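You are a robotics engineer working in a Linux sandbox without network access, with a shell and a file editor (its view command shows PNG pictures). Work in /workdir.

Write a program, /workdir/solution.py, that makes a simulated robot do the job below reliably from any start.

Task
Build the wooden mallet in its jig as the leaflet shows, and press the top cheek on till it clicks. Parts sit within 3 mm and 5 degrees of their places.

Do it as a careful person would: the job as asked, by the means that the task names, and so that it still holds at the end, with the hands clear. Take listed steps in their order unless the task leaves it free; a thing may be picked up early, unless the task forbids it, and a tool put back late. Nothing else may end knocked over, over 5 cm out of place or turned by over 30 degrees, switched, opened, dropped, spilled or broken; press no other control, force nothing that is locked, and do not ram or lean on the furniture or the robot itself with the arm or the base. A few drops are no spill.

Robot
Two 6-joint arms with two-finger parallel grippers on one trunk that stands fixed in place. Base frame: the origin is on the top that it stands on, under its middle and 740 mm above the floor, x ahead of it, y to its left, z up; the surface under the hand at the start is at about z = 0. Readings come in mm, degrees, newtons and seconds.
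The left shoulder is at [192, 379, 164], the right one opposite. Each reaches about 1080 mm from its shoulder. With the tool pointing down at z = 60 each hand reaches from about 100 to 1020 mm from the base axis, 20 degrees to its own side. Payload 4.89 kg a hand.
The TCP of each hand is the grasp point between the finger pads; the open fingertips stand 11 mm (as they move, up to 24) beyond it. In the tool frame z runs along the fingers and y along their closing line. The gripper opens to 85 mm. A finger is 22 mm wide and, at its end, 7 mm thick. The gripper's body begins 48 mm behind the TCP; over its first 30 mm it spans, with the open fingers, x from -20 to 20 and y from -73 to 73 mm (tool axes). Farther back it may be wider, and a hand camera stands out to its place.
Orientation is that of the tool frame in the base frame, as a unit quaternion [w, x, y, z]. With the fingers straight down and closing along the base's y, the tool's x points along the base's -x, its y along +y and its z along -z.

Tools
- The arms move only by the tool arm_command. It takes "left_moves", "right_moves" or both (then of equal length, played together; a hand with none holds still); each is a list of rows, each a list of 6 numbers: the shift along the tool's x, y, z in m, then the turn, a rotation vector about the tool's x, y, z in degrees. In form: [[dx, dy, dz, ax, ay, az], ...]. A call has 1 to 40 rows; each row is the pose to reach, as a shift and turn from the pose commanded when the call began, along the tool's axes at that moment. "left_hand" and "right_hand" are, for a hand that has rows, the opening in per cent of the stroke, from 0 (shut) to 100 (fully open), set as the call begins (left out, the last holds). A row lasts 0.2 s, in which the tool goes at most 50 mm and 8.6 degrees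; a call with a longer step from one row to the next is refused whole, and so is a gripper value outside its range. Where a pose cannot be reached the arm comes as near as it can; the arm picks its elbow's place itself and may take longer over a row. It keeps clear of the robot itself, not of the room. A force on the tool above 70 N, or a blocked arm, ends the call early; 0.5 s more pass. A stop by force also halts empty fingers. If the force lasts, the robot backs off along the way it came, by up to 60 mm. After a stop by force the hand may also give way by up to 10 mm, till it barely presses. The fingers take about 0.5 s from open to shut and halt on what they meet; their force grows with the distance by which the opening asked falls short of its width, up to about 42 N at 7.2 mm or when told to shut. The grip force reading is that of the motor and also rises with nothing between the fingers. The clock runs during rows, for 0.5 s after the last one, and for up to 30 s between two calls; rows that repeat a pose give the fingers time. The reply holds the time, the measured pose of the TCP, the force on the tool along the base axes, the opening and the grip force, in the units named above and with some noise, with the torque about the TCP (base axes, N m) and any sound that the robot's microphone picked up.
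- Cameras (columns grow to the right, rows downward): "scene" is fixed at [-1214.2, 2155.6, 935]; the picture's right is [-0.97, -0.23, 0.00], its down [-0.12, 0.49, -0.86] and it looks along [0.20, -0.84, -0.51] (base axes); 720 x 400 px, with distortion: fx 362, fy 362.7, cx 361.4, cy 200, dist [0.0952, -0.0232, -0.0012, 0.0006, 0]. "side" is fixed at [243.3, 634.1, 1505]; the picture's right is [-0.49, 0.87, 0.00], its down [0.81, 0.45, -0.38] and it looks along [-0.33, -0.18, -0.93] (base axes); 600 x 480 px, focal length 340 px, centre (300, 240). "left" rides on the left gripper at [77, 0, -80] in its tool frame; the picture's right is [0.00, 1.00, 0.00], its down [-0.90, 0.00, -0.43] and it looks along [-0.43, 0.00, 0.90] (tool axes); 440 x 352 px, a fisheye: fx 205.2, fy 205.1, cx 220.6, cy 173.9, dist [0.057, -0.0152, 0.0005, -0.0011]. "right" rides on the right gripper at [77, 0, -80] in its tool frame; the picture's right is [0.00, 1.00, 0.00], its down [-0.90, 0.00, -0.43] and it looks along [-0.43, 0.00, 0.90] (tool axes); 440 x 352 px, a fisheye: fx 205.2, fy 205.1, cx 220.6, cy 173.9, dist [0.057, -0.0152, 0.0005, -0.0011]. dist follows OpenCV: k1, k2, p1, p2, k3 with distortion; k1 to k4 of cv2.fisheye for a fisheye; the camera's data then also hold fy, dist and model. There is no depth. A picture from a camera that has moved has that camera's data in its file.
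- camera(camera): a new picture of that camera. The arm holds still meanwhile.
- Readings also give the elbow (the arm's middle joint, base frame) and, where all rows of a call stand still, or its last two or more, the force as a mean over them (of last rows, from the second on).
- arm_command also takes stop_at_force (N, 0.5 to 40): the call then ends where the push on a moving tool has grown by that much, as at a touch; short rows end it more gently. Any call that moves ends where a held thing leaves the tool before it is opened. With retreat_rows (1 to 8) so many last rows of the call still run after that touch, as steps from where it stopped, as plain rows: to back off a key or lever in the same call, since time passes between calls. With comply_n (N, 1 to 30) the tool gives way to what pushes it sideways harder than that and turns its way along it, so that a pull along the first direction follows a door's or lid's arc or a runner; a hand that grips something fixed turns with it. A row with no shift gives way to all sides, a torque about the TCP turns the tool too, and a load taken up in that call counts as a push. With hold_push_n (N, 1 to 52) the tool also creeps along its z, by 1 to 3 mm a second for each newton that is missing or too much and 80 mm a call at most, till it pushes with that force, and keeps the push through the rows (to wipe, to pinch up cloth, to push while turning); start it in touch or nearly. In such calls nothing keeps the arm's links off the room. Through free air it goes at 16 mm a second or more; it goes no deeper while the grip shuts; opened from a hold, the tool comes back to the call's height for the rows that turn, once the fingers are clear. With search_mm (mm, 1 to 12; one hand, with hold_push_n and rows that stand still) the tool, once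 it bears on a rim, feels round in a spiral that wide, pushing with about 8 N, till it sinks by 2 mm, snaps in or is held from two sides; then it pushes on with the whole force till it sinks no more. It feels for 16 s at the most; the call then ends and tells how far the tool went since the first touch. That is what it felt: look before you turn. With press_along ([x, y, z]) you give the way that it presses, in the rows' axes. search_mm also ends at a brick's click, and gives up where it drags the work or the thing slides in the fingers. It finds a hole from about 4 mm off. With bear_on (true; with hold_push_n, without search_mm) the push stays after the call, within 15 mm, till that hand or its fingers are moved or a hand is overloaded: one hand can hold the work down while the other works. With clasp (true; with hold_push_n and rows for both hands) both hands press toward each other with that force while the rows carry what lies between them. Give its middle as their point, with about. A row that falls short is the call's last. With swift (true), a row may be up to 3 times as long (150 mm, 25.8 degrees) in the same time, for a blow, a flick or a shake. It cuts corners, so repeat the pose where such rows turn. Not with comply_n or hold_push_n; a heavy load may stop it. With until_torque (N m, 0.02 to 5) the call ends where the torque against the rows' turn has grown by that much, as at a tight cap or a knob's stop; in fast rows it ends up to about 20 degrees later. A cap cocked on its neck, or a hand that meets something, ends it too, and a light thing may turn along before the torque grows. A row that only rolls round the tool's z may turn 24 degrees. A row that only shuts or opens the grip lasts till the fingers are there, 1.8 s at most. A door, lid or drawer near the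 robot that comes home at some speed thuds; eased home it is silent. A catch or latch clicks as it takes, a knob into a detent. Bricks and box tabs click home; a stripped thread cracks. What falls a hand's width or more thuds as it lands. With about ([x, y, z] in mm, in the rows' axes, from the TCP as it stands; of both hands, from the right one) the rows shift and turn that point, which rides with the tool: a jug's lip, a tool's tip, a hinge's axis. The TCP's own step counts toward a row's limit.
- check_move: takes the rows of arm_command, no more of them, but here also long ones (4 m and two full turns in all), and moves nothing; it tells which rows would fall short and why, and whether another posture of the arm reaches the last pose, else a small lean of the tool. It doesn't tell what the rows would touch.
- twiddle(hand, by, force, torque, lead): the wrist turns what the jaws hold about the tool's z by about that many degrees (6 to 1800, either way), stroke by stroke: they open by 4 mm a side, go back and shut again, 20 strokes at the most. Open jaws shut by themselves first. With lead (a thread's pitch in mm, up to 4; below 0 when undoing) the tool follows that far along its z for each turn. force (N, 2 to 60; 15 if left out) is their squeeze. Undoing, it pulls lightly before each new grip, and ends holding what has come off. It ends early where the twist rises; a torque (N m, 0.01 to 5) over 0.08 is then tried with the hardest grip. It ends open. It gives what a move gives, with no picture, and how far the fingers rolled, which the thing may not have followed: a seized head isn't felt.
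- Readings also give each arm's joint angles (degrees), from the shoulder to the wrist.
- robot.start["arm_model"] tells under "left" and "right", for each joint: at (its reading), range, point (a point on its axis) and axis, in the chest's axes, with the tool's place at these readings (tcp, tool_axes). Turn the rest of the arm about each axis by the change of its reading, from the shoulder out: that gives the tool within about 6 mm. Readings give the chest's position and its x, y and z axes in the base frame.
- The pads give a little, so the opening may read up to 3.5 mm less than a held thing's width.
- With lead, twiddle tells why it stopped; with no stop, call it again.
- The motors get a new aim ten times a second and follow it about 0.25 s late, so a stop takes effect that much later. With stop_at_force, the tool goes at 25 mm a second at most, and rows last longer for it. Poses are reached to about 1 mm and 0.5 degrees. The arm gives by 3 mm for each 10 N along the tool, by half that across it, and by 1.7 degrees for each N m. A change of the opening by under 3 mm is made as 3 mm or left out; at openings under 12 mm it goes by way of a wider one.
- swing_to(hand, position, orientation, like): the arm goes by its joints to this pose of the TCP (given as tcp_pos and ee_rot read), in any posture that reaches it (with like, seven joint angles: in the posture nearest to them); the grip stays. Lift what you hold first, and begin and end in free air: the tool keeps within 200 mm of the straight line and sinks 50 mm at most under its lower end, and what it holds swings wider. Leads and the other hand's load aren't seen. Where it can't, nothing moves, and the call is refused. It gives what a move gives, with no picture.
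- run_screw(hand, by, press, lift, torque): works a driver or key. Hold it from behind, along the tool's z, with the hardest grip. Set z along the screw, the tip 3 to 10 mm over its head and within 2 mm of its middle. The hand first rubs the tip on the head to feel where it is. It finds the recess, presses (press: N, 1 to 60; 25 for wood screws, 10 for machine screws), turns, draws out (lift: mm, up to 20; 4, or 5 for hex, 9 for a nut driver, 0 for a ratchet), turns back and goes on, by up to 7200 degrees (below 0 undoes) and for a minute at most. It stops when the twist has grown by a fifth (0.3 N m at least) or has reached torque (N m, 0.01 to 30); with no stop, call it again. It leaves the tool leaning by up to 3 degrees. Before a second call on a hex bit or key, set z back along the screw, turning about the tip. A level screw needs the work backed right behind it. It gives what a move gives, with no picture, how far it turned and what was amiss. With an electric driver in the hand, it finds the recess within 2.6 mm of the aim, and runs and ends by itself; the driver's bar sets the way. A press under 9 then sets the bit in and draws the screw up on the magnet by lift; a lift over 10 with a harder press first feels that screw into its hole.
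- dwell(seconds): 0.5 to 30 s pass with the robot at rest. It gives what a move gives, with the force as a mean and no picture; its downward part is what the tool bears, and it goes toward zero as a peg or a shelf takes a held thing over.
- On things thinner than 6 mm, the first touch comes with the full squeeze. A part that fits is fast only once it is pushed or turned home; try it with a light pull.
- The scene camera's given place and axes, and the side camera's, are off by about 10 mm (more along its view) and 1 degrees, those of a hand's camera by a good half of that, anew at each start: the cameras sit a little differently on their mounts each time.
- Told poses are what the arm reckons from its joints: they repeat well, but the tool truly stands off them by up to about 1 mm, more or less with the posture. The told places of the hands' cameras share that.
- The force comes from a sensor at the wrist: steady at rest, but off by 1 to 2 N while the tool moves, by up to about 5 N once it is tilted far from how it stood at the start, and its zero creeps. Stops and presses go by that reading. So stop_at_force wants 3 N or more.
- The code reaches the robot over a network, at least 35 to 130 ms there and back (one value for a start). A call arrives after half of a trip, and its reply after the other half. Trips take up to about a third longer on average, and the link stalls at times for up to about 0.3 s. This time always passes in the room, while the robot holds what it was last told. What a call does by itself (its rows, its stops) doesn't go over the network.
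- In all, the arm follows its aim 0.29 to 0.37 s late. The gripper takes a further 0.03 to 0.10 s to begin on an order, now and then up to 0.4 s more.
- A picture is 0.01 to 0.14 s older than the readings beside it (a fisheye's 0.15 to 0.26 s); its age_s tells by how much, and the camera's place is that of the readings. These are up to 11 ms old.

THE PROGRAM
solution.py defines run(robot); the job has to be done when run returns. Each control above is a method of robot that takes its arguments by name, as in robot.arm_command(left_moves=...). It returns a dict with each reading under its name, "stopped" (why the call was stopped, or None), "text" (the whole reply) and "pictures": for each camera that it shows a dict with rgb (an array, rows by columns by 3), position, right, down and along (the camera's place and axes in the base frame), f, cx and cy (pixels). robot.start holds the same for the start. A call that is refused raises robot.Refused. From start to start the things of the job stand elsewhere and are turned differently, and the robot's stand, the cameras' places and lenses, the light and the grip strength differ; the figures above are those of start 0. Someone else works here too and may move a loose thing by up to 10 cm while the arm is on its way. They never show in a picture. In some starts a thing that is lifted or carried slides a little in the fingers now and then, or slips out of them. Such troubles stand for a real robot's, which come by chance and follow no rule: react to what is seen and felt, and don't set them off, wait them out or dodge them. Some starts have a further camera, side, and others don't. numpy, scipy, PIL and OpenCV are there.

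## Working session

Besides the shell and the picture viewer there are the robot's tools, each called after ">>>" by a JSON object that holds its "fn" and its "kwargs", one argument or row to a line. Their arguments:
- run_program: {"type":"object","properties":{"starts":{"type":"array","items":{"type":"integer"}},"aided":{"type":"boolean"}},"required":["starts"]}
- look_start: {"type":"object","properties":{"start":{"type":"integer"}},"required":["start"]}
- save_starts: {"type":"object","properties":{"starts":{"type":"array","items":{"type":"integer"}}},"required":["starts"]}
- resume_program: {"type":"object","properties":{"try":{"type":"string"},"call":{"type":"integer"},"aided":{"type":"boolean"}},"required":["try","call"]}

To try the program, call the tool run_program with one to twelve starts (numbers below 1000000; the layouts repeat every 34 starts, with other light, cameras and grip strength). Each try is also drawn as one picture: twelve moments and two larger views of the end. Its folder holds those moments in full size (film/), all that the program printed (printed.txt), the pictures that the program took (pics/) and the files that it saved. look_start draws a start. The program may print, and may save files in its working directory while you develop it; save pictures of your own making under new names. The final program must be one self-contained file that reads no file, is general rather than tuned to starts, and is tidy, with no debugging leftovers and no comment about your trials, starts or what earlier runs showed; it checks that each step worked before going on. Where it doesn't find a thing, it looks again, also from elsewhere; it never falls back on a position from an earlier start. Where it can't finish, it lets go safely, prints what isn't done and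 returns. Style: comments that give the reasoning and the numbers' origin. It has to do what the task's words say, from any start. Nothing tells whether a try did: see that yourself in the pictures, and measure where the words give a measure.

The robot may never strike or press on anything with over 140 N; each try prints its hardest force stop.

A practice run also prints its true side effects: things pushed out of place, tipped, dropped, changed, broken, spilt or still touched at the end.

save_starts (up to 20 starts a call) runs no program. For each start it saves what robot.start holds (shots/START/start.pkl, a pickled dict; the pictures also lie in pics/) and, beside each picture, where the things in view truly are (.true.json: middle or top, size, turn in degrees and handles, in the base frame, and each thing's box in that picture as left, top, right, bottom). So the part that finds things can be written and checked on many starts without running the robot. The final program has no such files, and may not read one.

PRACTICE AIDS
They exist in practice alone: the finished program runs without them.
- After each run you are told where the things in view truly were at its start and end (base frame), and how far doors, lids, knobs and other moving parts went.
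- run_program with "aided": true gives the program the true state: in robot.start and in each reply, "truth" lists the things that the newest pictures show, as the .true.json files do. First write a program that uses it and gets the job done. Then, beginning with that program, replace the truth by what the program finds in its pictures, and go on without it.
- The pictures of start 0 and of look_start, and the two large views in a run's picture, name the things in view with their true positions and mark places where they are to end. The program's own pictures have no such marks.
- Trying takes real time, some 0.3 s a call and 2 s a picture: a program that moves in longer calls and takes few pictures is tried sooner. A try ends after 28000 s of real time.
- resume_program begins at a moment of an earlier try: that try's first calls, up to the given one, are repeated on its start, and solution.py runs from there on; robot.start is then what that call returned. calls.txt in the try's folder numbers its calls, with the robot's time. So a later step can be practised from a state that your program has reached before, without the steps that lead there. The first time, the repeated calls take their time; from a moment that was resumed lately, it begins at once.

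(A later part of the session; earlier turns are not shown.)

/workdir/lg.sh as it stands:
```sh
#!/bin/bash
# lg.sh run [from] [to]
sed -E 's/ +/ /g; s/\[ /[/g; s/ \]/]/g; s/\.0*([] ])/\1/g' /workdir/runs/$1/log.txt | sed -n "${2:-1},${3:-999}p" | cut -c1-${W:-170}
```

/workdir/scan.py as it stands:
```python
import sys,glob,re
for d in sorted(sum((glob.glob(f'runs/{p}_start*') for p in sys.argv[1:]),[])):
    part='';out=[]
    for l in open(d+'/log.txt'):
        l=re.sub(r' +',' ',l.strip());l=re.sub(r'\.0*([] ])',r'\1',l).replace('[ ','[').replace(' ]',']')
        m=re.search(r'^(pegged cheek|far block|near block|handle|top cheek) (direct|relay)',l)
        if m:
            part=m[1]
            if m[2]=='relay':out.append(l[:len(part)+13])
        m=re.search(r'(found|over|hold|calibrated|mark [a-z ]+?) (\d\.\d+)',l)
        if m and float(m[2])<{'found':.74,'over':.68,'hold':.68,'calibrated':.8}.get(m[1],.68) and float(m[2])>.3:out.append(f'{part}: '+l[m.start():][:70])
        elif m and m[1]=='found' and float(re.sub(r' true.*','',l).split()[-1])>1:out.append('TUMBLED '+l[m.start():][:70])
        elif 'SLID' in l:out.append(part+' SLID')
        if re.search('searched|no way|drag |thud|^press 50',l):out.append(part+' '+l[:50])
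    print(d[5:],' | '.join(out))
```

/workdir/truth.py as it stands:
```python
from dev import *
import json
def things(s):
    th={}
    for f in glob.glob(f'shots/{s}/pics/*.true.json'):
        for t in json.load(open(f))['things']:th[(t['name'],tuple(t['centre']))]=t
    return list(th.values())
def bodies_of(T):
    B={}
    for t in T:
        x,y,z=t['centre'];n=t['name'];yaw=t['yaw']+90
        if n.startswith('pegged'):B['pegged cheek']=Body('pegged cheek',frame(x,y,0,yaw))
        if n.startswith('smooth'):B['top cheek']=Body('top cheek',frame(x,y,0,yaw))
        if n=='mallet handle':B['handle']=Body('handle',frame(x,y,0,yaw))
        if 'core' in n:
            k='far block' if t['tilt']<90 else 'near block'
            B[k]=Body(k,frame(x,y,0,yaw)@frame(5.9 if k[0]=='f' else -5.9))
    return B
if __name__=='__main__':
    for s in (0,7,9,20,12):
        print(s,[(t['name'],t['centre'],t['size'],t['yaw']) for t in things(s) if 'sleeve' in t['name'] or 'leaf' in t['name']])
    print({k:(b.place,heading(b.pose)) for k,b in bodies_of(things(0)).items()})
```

```bash
cd /workdir && sed -n 8,42p t5.py | cut -c1-210; W=150 ./lg.sh 029_start141 | grep "mark near block" | tail -1; python3 scan.py 028 029 | tr '|' '\n' | grep -c drag
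```

```text
    cl[np.linalg.norm(CELLS-[260,jy-490],axis=-1)<26]=84
    cl[(abs(CELLS[...,0]-290)<120)&(abs(CELLS[...,1]-jy+810)<140)]=250
    L=[t for t in T if t['name']=='mallet leaflet']
    x,y,yaw=(*L[0]['centre'][:2],L[0]['yaw']+90) if L else (max(570,B['handle'].place[0]+165),jy-150,0)
    q=(CELLS-[x,y])@frame(yaw=yaw)[:2,:2]
    cl=np.maximum(cl,np.where(abs(q[...,1])<215,np.clip((q[...,0]+100)*2.5,0,280),0)).astype(np.float32)
    cl[CELLS[...,0]<-50]=280;cl[np.linalg.norm(CELLS-[60,420],axis=-1)<150]=0
    return B,cl
class FakeArm:
    def __init__(s,side):s.side=side
def builder(s):
    b=Builder.__new__(Builder);b.left,b.right=FakeArm('left'),FakeArm('right');b.arm=b.left
    b.bodies,b.clutter=scene(s);b.built=[];b.held=None;b.mishaps=[];b.o=[]
    b.use=lambda arm:None;b.sight=lambda n,p:b.bodies['jig'].pose
    def take(body,grip):b.cur=body;b.grip=grip;return True
    def seat(goal):b.cur.pose=goal;b.o.append(d(b.grip))
    def put(spot):b.cur.pose=spot if b.grip.width==THICK else spot@b.grip.stance;b.o.append('>'+d(b.grip))
    b.take,b.seat,b.put_down=take,seat,put;b.check_lift=lambda:0;b.doubts=0
    return b
d=lambda g:f"t{tool_pose(g.tool)[4]:.0f}"+('' if g.firm else 'S')+('' if g.opening-g.width>10 else 'n')
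def plan(s):
    b=builder(s);t=time.time()
    for n in STEPS:
        if n not in b.bodies:b.o.append('?');b.bodies[n]=Body(n,goals(n,b.bodies['jig'].pose)[0])
        for _ in range(4):
            if abs(b.misfit(n)).max()<1:break
            b.find_again=lambda n:None;b.align_handle=lambda *a:None;b.is_in=lambda n:True
            try:b.advance(b.bodies[n])
            except (Failure,Setback) as f:b.o.append('FAIL');b.bodies[n].pose=goals(n,b.bodies['jig'].pose)[0]
        b.built.append(n);b.o.append('|')
    return f"{s} {b.bodies['jig'].place[1]:.0f} {' '.join(b.o)} {time.time()-t:.0f}s"
import truth,dev
globals()['Builder'].advance.__globals__['log']=lambda *a:0
if __name__=='__main__':
    import multiprocessing as mp
 mark near block 0.85 [226.73 566.37 31] 0.11
9
```

```bash
cd /workdir && sed -i "s/b.o.append('>'+d(b.grip))/&;return True/; s/b.check_lift=lambda:0;/&b.drag=lambda body:(b.o.append('DRAG'),setattr(body,'pose',goals(body.name,b.bodies['jig'].pose)[0]));/" t5.py && ./py t5.py 2>&1 | grep -i "fail\|error\|drag" | cut -c1-220; python3 scan.py 028 029 | grep drag | cut -c1-14; for r in 028 029; do for d in runs/${r}_*; do grep -H -B2 -A8 "^drag \[" $d/log.txt | grep "found\|drag \[\|wide\|relay\|direct" | sed -E 's/ +/ /g; s/runs.//; s/.log.txt//' | cut -c1-130; done; done | head -50
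```

```text
14 565 t15 | t8 | DRAG | t30 | t15 | 6s
30 565 t0 | t15 | DRAG | t30 | t15 | 6s
028_start150 p
029_start141  
029_start146 T
028_start150- found 0.89 [440.2 427.31 -0. ] -1.51 0.0 true [ 0.8 0.7 -0.5] tilt 0
028_start150:drag [-40. 0. 0.]
028_start150-[81][82][83] wide 0.91 [406.63 424.74 9.5 ] 0.0
028_start150- found 0.91 [406.63 424.74 -0. ] -13.67 0.0 true [-0.7 0.1 -0.5] tilt 0
028_start150-handle direct [ 0. 10.08 33.2 90. 30. 0. ] 42.85
029_start141- found 0.87 [ 44.3 584.81 -0. ] -171.46 0.0 true [0.4 0.8 0.5] tilt 0
029_start141:drag [15.31 36.96 0. ]
029_start141- found 0.89 [ 57.61 618.6 -0.01] 14.36 0.0 true [-0.7 -0.4 0.5] tilt 0
029_start141-pegged cheek direct [ 8.29 0. 25.65 -0. 36. 0. ] 72.0
029_start146-[87][88][89] found 0.7 [259.07 600.88 39.99] -2.2 57.17 true [-0.8 0.4 0.5] tilt 56
029_start146:drag [ 0. 40. 0.]
029_start146- found 0.76 [263.7 606.96 33.66] -0.38 42.37 true [-2.2 -0.6 2.4] tilt 43
029_start146-handle relay left [ 0. 27.48 29.36 90. 25. 0. ] [283.38 637.4 51.06 81.73 36.94 40.96] 41.76 [270. 675. 0.] -80.0
```

```bash
cd /workdir && cat mk.sh && ./mk.sh final && wc solution.py && awk 'length>120' solution.py; grep -nE 'DEV|log\(|truth|np\.save|open\(|imwrite|pickle' solution.py; python3 -m py_compile solution.py && echo ok
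```

```text
#!/bin/bash
# mk.sh -> development build; mk.sh final -> without the development lines; mk.sh drop -> with forced falls
cd /workdir
if [ "$1" = final ]; then cat src/[a-s]_*.py | grep -v '# DEV$' > solution.py
elif [ "$1" = drop ]; then cat src/[a-s]_*.py src/z_dev.py src/zz_drop.py > solution.py
else cat src/[a-s]_*.py src/z_dev.py > solution.py; fi
python3 -m py_compile solution.py && wc -l solution.py
1895 solution.py
 1895 12264 97405 solution.py
476:        greenness = np.log(rgb + 8) @ [-0.5, 1, -0.5]
631:            ratios.append(np.median(np.log(one / other)))
ok
```

```bash
cd /workdir && sed -n 1,480p solution.py
```

```text
"""Builds the wooden mallet in its jig, as its leaflet shows, and presses the top cheek on till it clicks.

The left hand's camera surveys the bench.  The jig and the five parts are found by fitting the edges of their
known shapes to its pictures, and whatever else is not mat counts as an obstacle.  Each part is then taken, watched
in the fingers, lowered into its place by touch, and looked at again before the next one is fetched.  A part that
is not where it was is sought anew; one that lies badly is first righted, or moved to where it can be gripped.

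Lengths are in mm, angles in degrees and forces in N.  Frames are 4 x 4 matrices, in the robot's base frame unless
something else is said.
"""
import contextlib
import dataclasses
import itertools

import cv2
import numpy as np
from scipy.ndimage import gaussian_filter1d
from scipy.sparse.csgraph import dijkstra
from scipy.spatial.transform import Rotation

UP = np.array([0.0, 0.0, 1.0])


class Setback(Exception):
    """A step has gone wrong, but may be tried again after a fresh look."""


class Failure(Exception):
    """The job cannot be finished."""


def unit(v):
    return v / np.maximum(np.linalg.norm(v, axis=-1, keepdims=True), 1e-9)


def wrap(degrees, period=360.0):
    return (degrees + period / 2) % period - period / 2


def frame(x=0.0, y=0.0, z=0.0, yaw=0.0):
    """A level 4 x 4 frame."""
    return nudge([x, y, z, 0.0, 0.0, yaw])


def nudge(step):
    """The frame that a shift (mm) and a rotation vector (degrees) lead to."""
    result = np.eye(4)
    result[:3, :3] = cv2.Rodrigues(np.radians(np.asarray(step[3:], float)))[0]
    result[:3, 3] = step[:3]
    return result


def apply(transform, points):
    return np.asarray(points, float) @ transform[:3, :3].T + transform[:3, 3]


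def heading(transform):
    """The turn of a frame about the vertical, read from its y axis."""
    return np.degrees(np.arctan2(-transform[0, 1], transform[1, 1]))


def lean(transform):
    """How far a frame's z axis is off the vertical."""
    return np.degrees(np.arccos(np.clip(transform[2, 2], -1, 1)))


# ---------------------------------------------------------------------------
# The arms
#
# A tool pose is (x, y, z, yaw, tilt, roll).  With a tilt the wrist leans towards
# the direction `yaw`, and the camera, on the other side, rises.  The roll is
# the slope of the closing line; only a part that lies aslant needs one.

# Link sizes in mm, from robot.start["arm_model"]; the arms are mirror images.
ARM_BASE = {"left": np.array([60.0, 420.0, 164.0]), "right": np.array([60.0, -420.0, 164.0])}
UPPER_ARM, FOREARM, WRIST_ASIDE, WRIST_AHEAD, WRIST_TO_TCP = 425.0, 392.0, 134.0, 100.0, 242.0
MAST = (np.zeros(3), np.array([0.0, 0.0, 1200.0]), 45.0)  # the post between the arms
MARGIN = 40.0  # the gap between these links' capsules from which on check_move has no objection


def tool_frames(poses):
    poses = np.asarray(poses, float)
    yaw, tilt, roll = np.radians(poses[..., 3]), np.radians(poses[..., 4:5]), np.radians(poses[..., 5:])
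    ahead = np.stack([np.cos(yaw), np.sin(yaw), 0 * yaw], -1)
    closing = np.cos(roll) * np.cross(UP, ahead) + np.sin(roll) * UP
    along = -np.cos(tilt) * np.cross(ahead, closing) - np.sin(tilt) * ahead
    result = np.zeros(poses.shape[:-1] + (4, 4))
    result[..., :3, :] = np.stack([np.cross(closing, along), closing, along, poses[..., :3]], -1)
    result[..., 3, 3] = 1
    return result


def tool_pose(transform):
    across, closing, along = transform[2, :3]
    return np.r_[transform[:3, 3], heading(transform), np.degrees([np.arctan2(across, -along), np.arcsin(closing)])]


def raised(poses, mm):
    """Poses higher up in the plane of the pads, which is straight up unless the hand is rolled."""
    upward = -tool_frames(poses * [1, 1, 1, 1, 0, 1])[..., :3, 2]
    return poses + np.asarray(mm)[..., None] * np.concatenate([upward, 0 * upward], -1)


def between(start, end, mm=12.0, degrees=4.0):
    """Evenly spaced poses after the start, up to the end."""
    count = max(1.0, np.linalg.norm(end[:3] - start[:3]) / mm, np.linalg.norm(end[3:] - start[3:]) / degrees)
    return np.linspace(start, end, 1 + int(np.ceil(count)))[1:]


def fingertip(width):
    """How far the fingertips stand beyond the TCP, as felt on the bench."""
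    return np.interp(width, [17, 29, 42, 58, 68, 85], [24.4, 23.9, 22.4, 20.0, 17.0, 11.1])


def distance(points, capsule):
    """The least distance, over the points' first axis, to the skin of a capsule (end, end, radius)."""
    start, end, radius = capsule
    axis = end - start
    along = np.clip(((points - start) * axis).sum(-1) / (axis * axis).sum(-1), 0, 1)
    return np.linalg.norm(points - start - along[..., None] * axis, axis=-1).min(0, initial=1000) - radius


def gap(capsule, other):
    return distance(np.linspace(capsule[0], capsule[1], 9), other) - capsule[2]


class Posture:
    """Elbow-up inverse kinematics of one arm for many tool poses, with capsules round its links."""

    def __init__(self, side, poses):
        self.tools = tool_frames(np.atleast_2d(poses))
        tcp, across, closing, along = (self.tools[:, :3, k] for k in (3, 0, 1, 2))
        hand = 1.0 if side == "right" else -1.0
        base = ARM_BASE[side]
        wrist3 = tcp - WRIST_TO_TCP * along
        out = wrist3 - base
        radius = np.hypot(out[:, 0], out[:, 1])
        bearing = np.arctan2(out[:, 1], out[:, 0]) - hand * np.arcsin(np.minimum(WRIST_ASIDE / radius, 1))
        ahead = np.stack([np.cos(bearing), np.sin(bearing), 0 * bearing], -1)
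        aside = hand * np.cross(UP, ahead)
        link = hand * unit(np.cross(along, aside))
        wrist2 = wrist3 - WRIST_AHEAD * link
        wrist1 = wrist2 - 127 * aside
        forward, rise = ((wrist1 - base) * ahead).sum(-1), wrist1[:, 2] - base[2]
        cosine = (forward ** 2 + rise ** 2 - UPPER_ARM ** 2 - FOREARM ** 2) / (2 * UPPER_ARM * FOREARM)
        bend = np.arccos(np.clip(cosine, -1, 1))
        lift = np.arctan2(forward, rise) - np.arctan2(FOREARM * np.sin(bend), UPPER_ARM + FOREARM * np.cos(bend))
        upper = np.sin(lift)[:, None] * ahead + np.cos(lift)[:, None] * UP
        elbow = base + 7 * aside + UPPER_ARM * upper
        roll = np.degrees(np.arctan2((np.cross(-link, across) * along).sum(-1), -(link * across).sum(-1)))
        self.bearing = wrap(np.degrees(bearing))
        fold = np.degrees(np.arccos((along * aside).sum(-1)))
        # Degrees to spare in the joints' ranges, less a few.  A nearly straight elbow or wrist is left out too,
        # and so is a wrist folded so far (148 degrees) that the hand meets the forearm.
        self.slack = np.min([radius - WRIST_ASIDE - 20, 166 - abs(self.bearing), 168 - abs(roll), np.degrees(lift) + 90,
                             np.degrees(bend) - 20, 161 - np.degrees(bend), fold - 25, 140 - fold], 0)
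        centre = np.broadcast_to(base, tcp.shape)
        self.trunk = [(centre - 164 * UP, centre + 20 * UP, 60),
                      (base + 38 * aside, base + 158 * aside, 60),
                      (base + 138 * aside, base + 138 * aside + 400 * upper, 50)]
        self.forearm = [(elbow + 20 * aside, elbow + 140 * aside, 55), (elbow, wrist1, 38)]
        self.wrist = [(wrist1 - 20 * aside, wrist1 + 120 * aside, 40),
                      (wrist2 - 10 * link, wrist2 + 110 * link, 40),
                      (wrist3 - 20 * along, wrist3 + 100 * along, 40)]
        self.hand = [(tcp - 142 * along, tcp - 52 * along, 22),
                     (tcp - 65 * along - 40 * closing, tcp - 65 * along + 40 * closing, 22),
                     (tcp - 42 * closing, tcp + 42 * closing, 2),
                     (tcp + 77 * across - 100 * along, tcp + 47 * across - 105 * along, 7)]
        self.links = self.trunk + self.forearm + self.wrist + self.hand

    def clearance(self, others, load):
        """How far each pose keeps from the robot itself.

        The robot knows nothing of the load (points in the tool frame), for which 22 mm count as the full margin.
        A joint's slack is counted in, a degree as 4 mm.
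        """
        gaps = [gap(a, b) for a in self.wrist + self.hand for b in self.trunk]
        gaps += [gap(a, b) - 10 for a in self.links[1:] for b in others]
        gaps += [distance(self.place(load).swapaxes(0, 1), b) + MARGIN - 22 for b in self.trunk]
        return np.min([*gaps, MARGIN + 4 * self.slack], 0)

    def place(self, points):
        return points @ self.tools[:, :3, :3].transpose(0, 2, 1) + self.tools[:, None, :3, 3]


# ---------------------------------------------------------------------------
# The parts and the jig
#
# Sizes in mm, measured in calibrated close views.  Each frame has its origin
# on the underside and, once the part is built in, the jig's axes: x along the
# mallet's head, y from the handle towards the head.

THICK = 19.0  # every part is cut from the same board
BOARD_TOP = 12.0
PEGS = [(x, y) for x in (-45.0, 45.0) for y in (-14.0, 14.0)]
PEG_RADIUS, PEG_TOP = 4.0, 49.0

# Weights of red, green and blue under which a surface is brighter than its surroundings.
REDDISH = (1.3, -0.8, 0.0)
RED_ON_GREEN = (1.2, -1.2, 0.0)
PALE = (0.4, 0.3, 0.1)
BLUE = (0.0, 0.0, 0.8)
DARK = (-0.6, -0.2, 0.0)


def rectangle(x0, x1, y0, y1):
    x0, x1, y0, y1 = min(x0, x1), max(x0, x1), min(y0, y1), max(y0, y1)
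    return [(x0, y0), (x1, y0), (x1, y1), (x0, y1)]


class Slab:
    """An upright convex prism; its corners run anticlockwise."""

    def __init__(self, corners, low, high, tint=PALE, creased=True):
        self.corners, self.low, self.high = np.array(corners, float), low, high
        self.tint, self.creased = tint, creased
        along = unit(np.roll(self.corners, -1, 0) - self.corners)
        self.sides = np.c_[along[:, 1], -along[:, 0], np.zeros(len(along))]
        self.normals = np.vstack([self.sides, UP, -UP])
        self.offsets = np.r_[(self.sides[:, :2] * self.corners).sum(1), high, -low]

    def depth(self, points):
        """How far inside the points lie; negative outside."""
        return (self.offsets - points @ self.normals.T).min(-1)

    def hides(self, points, eye, grow):
        """Whether the sight lines from the points to the eye cross the slab, grown by so much."""
        room = self.offsets + grow - points @ self.normals.T
        rate = (eye - points) @ self.normals.T
        crossing = room / np.where(abs(rate) < 1e-9, 1e-9, rate)
        enter = np.where(rate <= -1e-9, crossing, 0).max(-1)
        leave = np.where(rate > -1e-9, crossing, 1).min(-1)
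        return enter < leave


class Shape:
    """Slabs, round holes (x, y, z) in their faces, and pegs, with sample points along their edges.

    A very pale thing looks bigger than it is, by `glare` pixels all round.
    """

    def __init__(self, slabs, holes=(), pegs=(), spacing=3.0, glare=0.0):
        self.slabs, self.holes, self.pegs, self.glare = slabs, np.reshape(holes, (-1, 3)), pegs, glare
        self.top = slabs[0].high
        rows = []
        for slab in slabs:
            for start, end, side in zip(slab.corners, np.roll(slab.corners, -1, 0), slab.sides):
                length = np.linalg.norm(end - start)
                count = max(1, int(length / spacing))
                for share in (1.5 + (np.arange(count) + 0.5) / count * (length - 3)) / length:
                    point = np.r_[start + share * (end - start), slab.high]
                    if all(other.depth(point + 0.5 * side - 0.5 * UP) < 0 for other in slabs):
                        rows.append([*point, *side, *slab.tint, slab.high - slab.low, slab.creased])
        rows = np.array(rows)
        self.rim, self.outward, self.tint = rows[:, :3], rows[:, 3:6], rows[:, 6:9]
        self.wall, self.creased = rows[:, 9], rows[:, 10] > 0
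        corners = cv2.convexHull(np.vstack([slab.corners for slab in slabs]).astype(np.float32))[:, 0]
        self.corners = np.c_[corners, np.zeros(len(corners))]
        self.middle = (self.corners.min(0) + self.corners.max(0) + self.top * UP) / 2
        turn = np.linspace(0, 2 * np.pi, 16, endpoint=False)
        self.ring = np.c_[np.cos(turn), np.sin(turn), 0 * turn]
        self.posts = [Slab(np.add(peg, PEG_RADIUS * self.ring[::2, :2]), THICK, PEG_TOP) for peg in pegs]
        self.solids = slabs + self.posts
        self.tips = np.reshape([(x, y, PEG_TOP) for x, y in pegs], (-1, 3))

    def edges(self, eye, focal, fine, upended):
        """The edges that face the eye: (points, tangents, outward directions, tints, weights).

        Outlines are always there; the creases between face and side are added for fine work.
        """
        rows = []

        def add(points, outward, tint, weight=1.0, tangents=None):
            tangents = np.cross(UP, outward) if tangents is None else tangents
            rows.append([*np.broadcast_arrays(points, tangents, outward, tint), np.full(len(points), weight)])

        near, far = self.rim, self.rim - self.wall[:, None] * UP
        if eye[2] < self.top / 2:
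            near, far = far, near
        sight = eye - near
        # How wide the side face looks, in pixels.  A narrow one blurs its two edges together.
        wide = focal * self.wall * (sight * self.outward).sum(1) / (sight * sight).sum(1)
        hidden, plain = wide < 0.6, wide > (3.0 if fine else 0.6)
        add(near[hidden], self.outward[hidden], self.tint[hidden])
        # An edge that rests on something lies in its own shadow, and counts less.
        add(far[plain], self.outward[plain], self.tint[plain], 0.35 if fine and not upended else 1)
        for corner in self.corners if upended else ():
            add(corner + np.arange(2, THICK, 3)[:, None] * UP, unit(corner), PALE, tangents=UP)
        if fine:
            for creases, weight in ((plain & self.creased, 1.0), (~plain & ~hidden & self.creased, 0.3)):
                add(near[creases], self.outward[creases], PALE, weight * (0.5 if upended else 1))
            for hole in self.holes:
                if hole[2] == near[0, 2] and abs(unit(eye - hole)[2]) > 0.4:
                    add(hole + PEG_RADIUS * self.ring, self.ring, DARK)
            for peg in self.pegs:
                foot = np.r_[peg, 0.0]
                towards = unit((eye - foot) * [1, 1, 0])
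                grazing = PEG_RADIUS / max(np.hypot(*(eye - foot)[:2]), PEG_RADIUS)
                tip = self.ring[self.ring @ towards < grazing]  # the rim under the 1 mm chamfer
                add(foot + (PEG_TOP - 1) * UP + 0.97 * PEG_RADIUS * tip, tip, PALE)
                for sign in (-1, 1) if grazing < 0.5 else ():
                    side = grazing * towards + sign * np.sqrt(1 - grazing ** 2) * np.cross(UP, towards)
                    heights = np.arange(THICK + 6, PEG_TOP - 2, 3.0)[:, None]
                    add(foot + PEG_RADIUS * side + heights * UP, side, PALE, tangents=UP)
        return [np.concatenate(column) for column in zip(*rows)]

    def skeleton(self):
        """A few points on a part's twelve edges, from its middle, and the normals of the faces that meet there."""
        rows = [(corner + THICK / 2 * UP, *np.diag(np.sign(corner))[:2]) for corner in self.corners]
        for way in np.unique(np.rint(self.outward), axis=0):
            along = np.flatnonzero(self.outward @ way > 0.9)
            count = 2 + min(len(along) // 12, 3)
            for index in along[((np.arange(count) + 0.5) / count * len(along)).astype(int)]:
                spot, side = self.rim[index], self.outward[index]
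                rows += [(spot, UP, side), (spot - THICK * UP, -UP, side)]
        spots, faces, sides = np.array(rows).transpose(1, 0, 2)
        return spots - self.middle, faces, sides


def core_block(sign):
    """The block for the end of the head at sign * x.  Its inner face slopes by 5 degrees."""
    corners = [(sign * x, y) for x, y in [(-31.8, -29), (20, -29), (20, 29), (-26.7, 29)]]
    return Shape([Slab(corners[::sign], 0, THICK, REDDISH)], holes=[(0, y, z) for y in (-14, 14) for z in (0, THICK)])


def handle_shape():
    """A dovetail at the head's end (+y), a waist, and a grip with a hanging hole.

    These are the sizes of its top face, which chamfers make about 1 mm smaller all round than the 300 mm handle.
    """
    half_widths = [(-148.7, 16.4), (-92, 16.3), (45, 12.6), (84, 12.6), (148.7, 18.1)]
    slabs = [Slab([(-w0, y0), (w0, y0), (w1, y1), (-w1, y1)], 0, THICK, (0.9, -0.1, 0.0))
             for (y0, w0), (y1, w1) in zip(half_widths, half_widths[1:])]
    return Shape(slabs, holes=[(0, -135, 0), (0, -135, THICK)], spacing=5.0, glare=0.5)


def jig_shape():
    """The board, the four corner stops round the head, and the saddle for the handle."""
    slabs = [Slab(rectangle(-82, 82, -275, 54), 0, BOARD_TOP, RED_ON_GREEN, creased=False)]
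    for sx in (-1, 1):
        for sy in (-1, 1):
            slabs.append(Slab(rectangle(sx * 65.6, sx * 77.5, sy * 14, sy * 41.5), BOARD_TOP, 19.6, creased=False))
            slabs.append(Slab(rectangle(sx * 42, sx * 65.6, sy * 29.6, sy * 41.5), BOARD_TOP, 19.6, creased=False))
        slabs.append(Slab(rectangle(sx * 18.5, sx * 32, -245, -215), BOARD_TOP, 38.6, creased=False))
    slabs.append(Slab(rectangle(-18.5, 18.5, -245, -215), BOARD_TOP, BOARD_TOP + THICK, creased=False))
    return Shape(slabs, spacing=5.0)


CHEEK = Slab(rectangle(-65, 65, -29, 29), 0, THICK, REDDISH)
SHAPES = {
    "jig": jig_shape(),
    "pegged cheek": Shape([CHEEK], pegs=PEGS),
    "far block": core_block(1),
    "near block": core_block(-1),
    "handle": handle_shape(),
    "top cheek": Shape([CHEEK], holes=[(x, y, 0) for x, y in PEGS]),
}


class Body:
    """A part or the jig, with its frame in the base frame."""

    def __init__(self, name, pose):
        self.name, self.shape, self.pose = name, SHAPES[name], pose

    @property
    def place(self):
        return self.pose[:3, 3]

    @property
    def centre(self):
        return apply(self.pose, self.shape.middle)

    @property
    def upended(self):
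        """Whether it stands on an edge, more or less, rather than lies on a face."""
        return 50 < lean(self.pose) < 130

    def twins(self):
        """The part turned about its middle in the ways that leave its outline almost the same."""
        spins = (0, 90, 180, 270) if "block" in self.name else (0, 180)
        middle = frame(*self.shape.middle)
        turns = [nudge([0, 0, 0, 0, flip, 0]) @ frame(yaw=spin) for flip in (0, 180) for spin in spins]
        twins = [Body(self.name, self.pose @ middle @ turn @ np.linalg.inv(middle)) for turn in turns]
        # The handle is the same either way up.
        return [twin for twin in twins if self.name != "handle" or lean(twin.pose) <= 90]


# ---------------------------------------------------------------------------
# Seeing

def gripper_slabs(width):
    """Boxes round the pads, their links and the gripper's body, in the tool frame."""
    tip, half = fingertip(width), width / 2
    slabs = [Slab(rectangle(-38, 38, -45, 45), -150, -70), Slab(rectangle(-20, 20, -73, 73), -90, -56)]
    for sign in (-1, 1):
        slabs.append(Slab(rectangle(-11, 11, sign * half, sign * (half + 9)), tip - 38, tip))
        slabs.append(Slab(rectangle(-15, 15, sign * (half + 2), sign * (half + 32)), tip - 62, tip - 30))
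        slabs.append(Slab(rectangle(-20, 20, sign * min(half + 1, 34), sign * 73), -90, min(tip - 55, -40)))
    return slabs


class Camera:
    """A hand camera.  `mount` takes its told frame to its true one."""

    def __init__(self):
        self.mount = np.eye(4)
        self.calibrated = False


class Picture:
    """A fisheye picture, and what the robot itself hides in it."""

    def __init__(self, data, camera, tool, width, links):
        self.rgb = data["rgb"].astype(np.float32)
        self.focal = np.array([data["f"], data.get("fy", data["f"])])
        self.centre = np.array([data["cx"], data["cy"]])
        self.distortion = np.asarray(data["dist"], float)
        self.camera, self.tool, self.links = camera, tool, links
        self.gripper = gripper_slabs(width)
        left, _, right = np.linalg.svd(np.c_[data["right"], data["down"], data["along"]])
        self.told = np.eye(4)
        self.told[:3, :3], self.told[:3, 3] = left @ right, data["position"]

    @property
    def pose(self):
        return self.told @ self.camera.mount

    def lens(self, points):
        """Pixels of points in the camera's frame."""
        radius = np.maximum(np.hypot(points[..., 0], points[..., 1]), 1e-9)
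        angle = np.minimum(np.arctan2(radius, points[..., 2]), 1.4)
        bent = angle * np.polyval(np.r_[self.distortion[::-1], 1], angle ** 2)
        return self.centre + self.focal * points[..., :2] * (bent / radius)[..., None]

    def project(self, points):
        return self.lens(apply(np.linalg.inv(self.pose), points))

    def inside(self, pixels, border=4):
        """Within the frame and the lens's bright circle (1.08 focal lengths)."""
        size = np.array(self.rgb.shape[1::-1])
        return ((pixels > border).all(-1) & (pixels < size - 1 - border).all(-1)
                & (np.linalg.norm((pixels - self.centre) / self.focal, axis=-1) < 1.08))

    def sample(self, pixels, image=None):
        grid = pixels.reshape(-1, pixels.shape[-2], 2).astype(np.float32)
        values = cv2.remap(self.rgb if image is None else image, grid[..., 0], grid[..., 1], cv2.INTER_LINEAR)
        return values.reshape(pixels.shape[:-1] + values.shape[2:])

    def shows(self, points, body=None, others=()):
        """Which points (base frame) are in plain view."""
        eye = self.pose[:3, 3]
        seen = self.inside(self.project(points))
        blockers = [(self.tool, self.gripper, 1.5)]
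        blockers += [(other.pose, other.shape.solids, 1.0) for other in others if other is not body]
        if body is not None:
            blockers.append((body.pose, body.shape.solids, -0.4))
        for pose, slabs, grow in blockers:
            back = np.linalg.inv(pose)
            local, local_eye = apply(back, points), apply(back, eye)
            for slab in slabs:
                seen &= ~slab.hides(local, local_eye, grow)
        sight = points - eye
        for start, end, radius in self.links:
            for centre in np.linspace(start, end, 2 + int(np.linalg.norm(end - start) / radius)):
                share = np.clip(sight @ (centre - eye) / (sight * sight).sum(-1), 0, 1)
                seen &= np.linalg.norm(eye + share[..., None] * sight - centre, axis=-1) > radius + 5
        return seen

    def mat(self):
        """Which pixels show the bench's green mat.

        Greenness is about 0.2 there and under 0.06 on grey or white, whatever the colour cast.
        """
        rgb = cv2.GaussianBlur(self.rgb, (0, 0), 1.2)
        greenness = np.log(rgb + 8) @ [-0.5, 1, -0.5]
        green = (greenness > 0.08) & (rgb[..., 1] > 25)
        green &= greenness > 0.55 * np.median(np.r_[greenness[green], 0.2])
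        return cv2.morphologyEx(green.astype(np.uint8), cv2.MORPH_OPEN, np.ones((3, 3), np.uint8))
```

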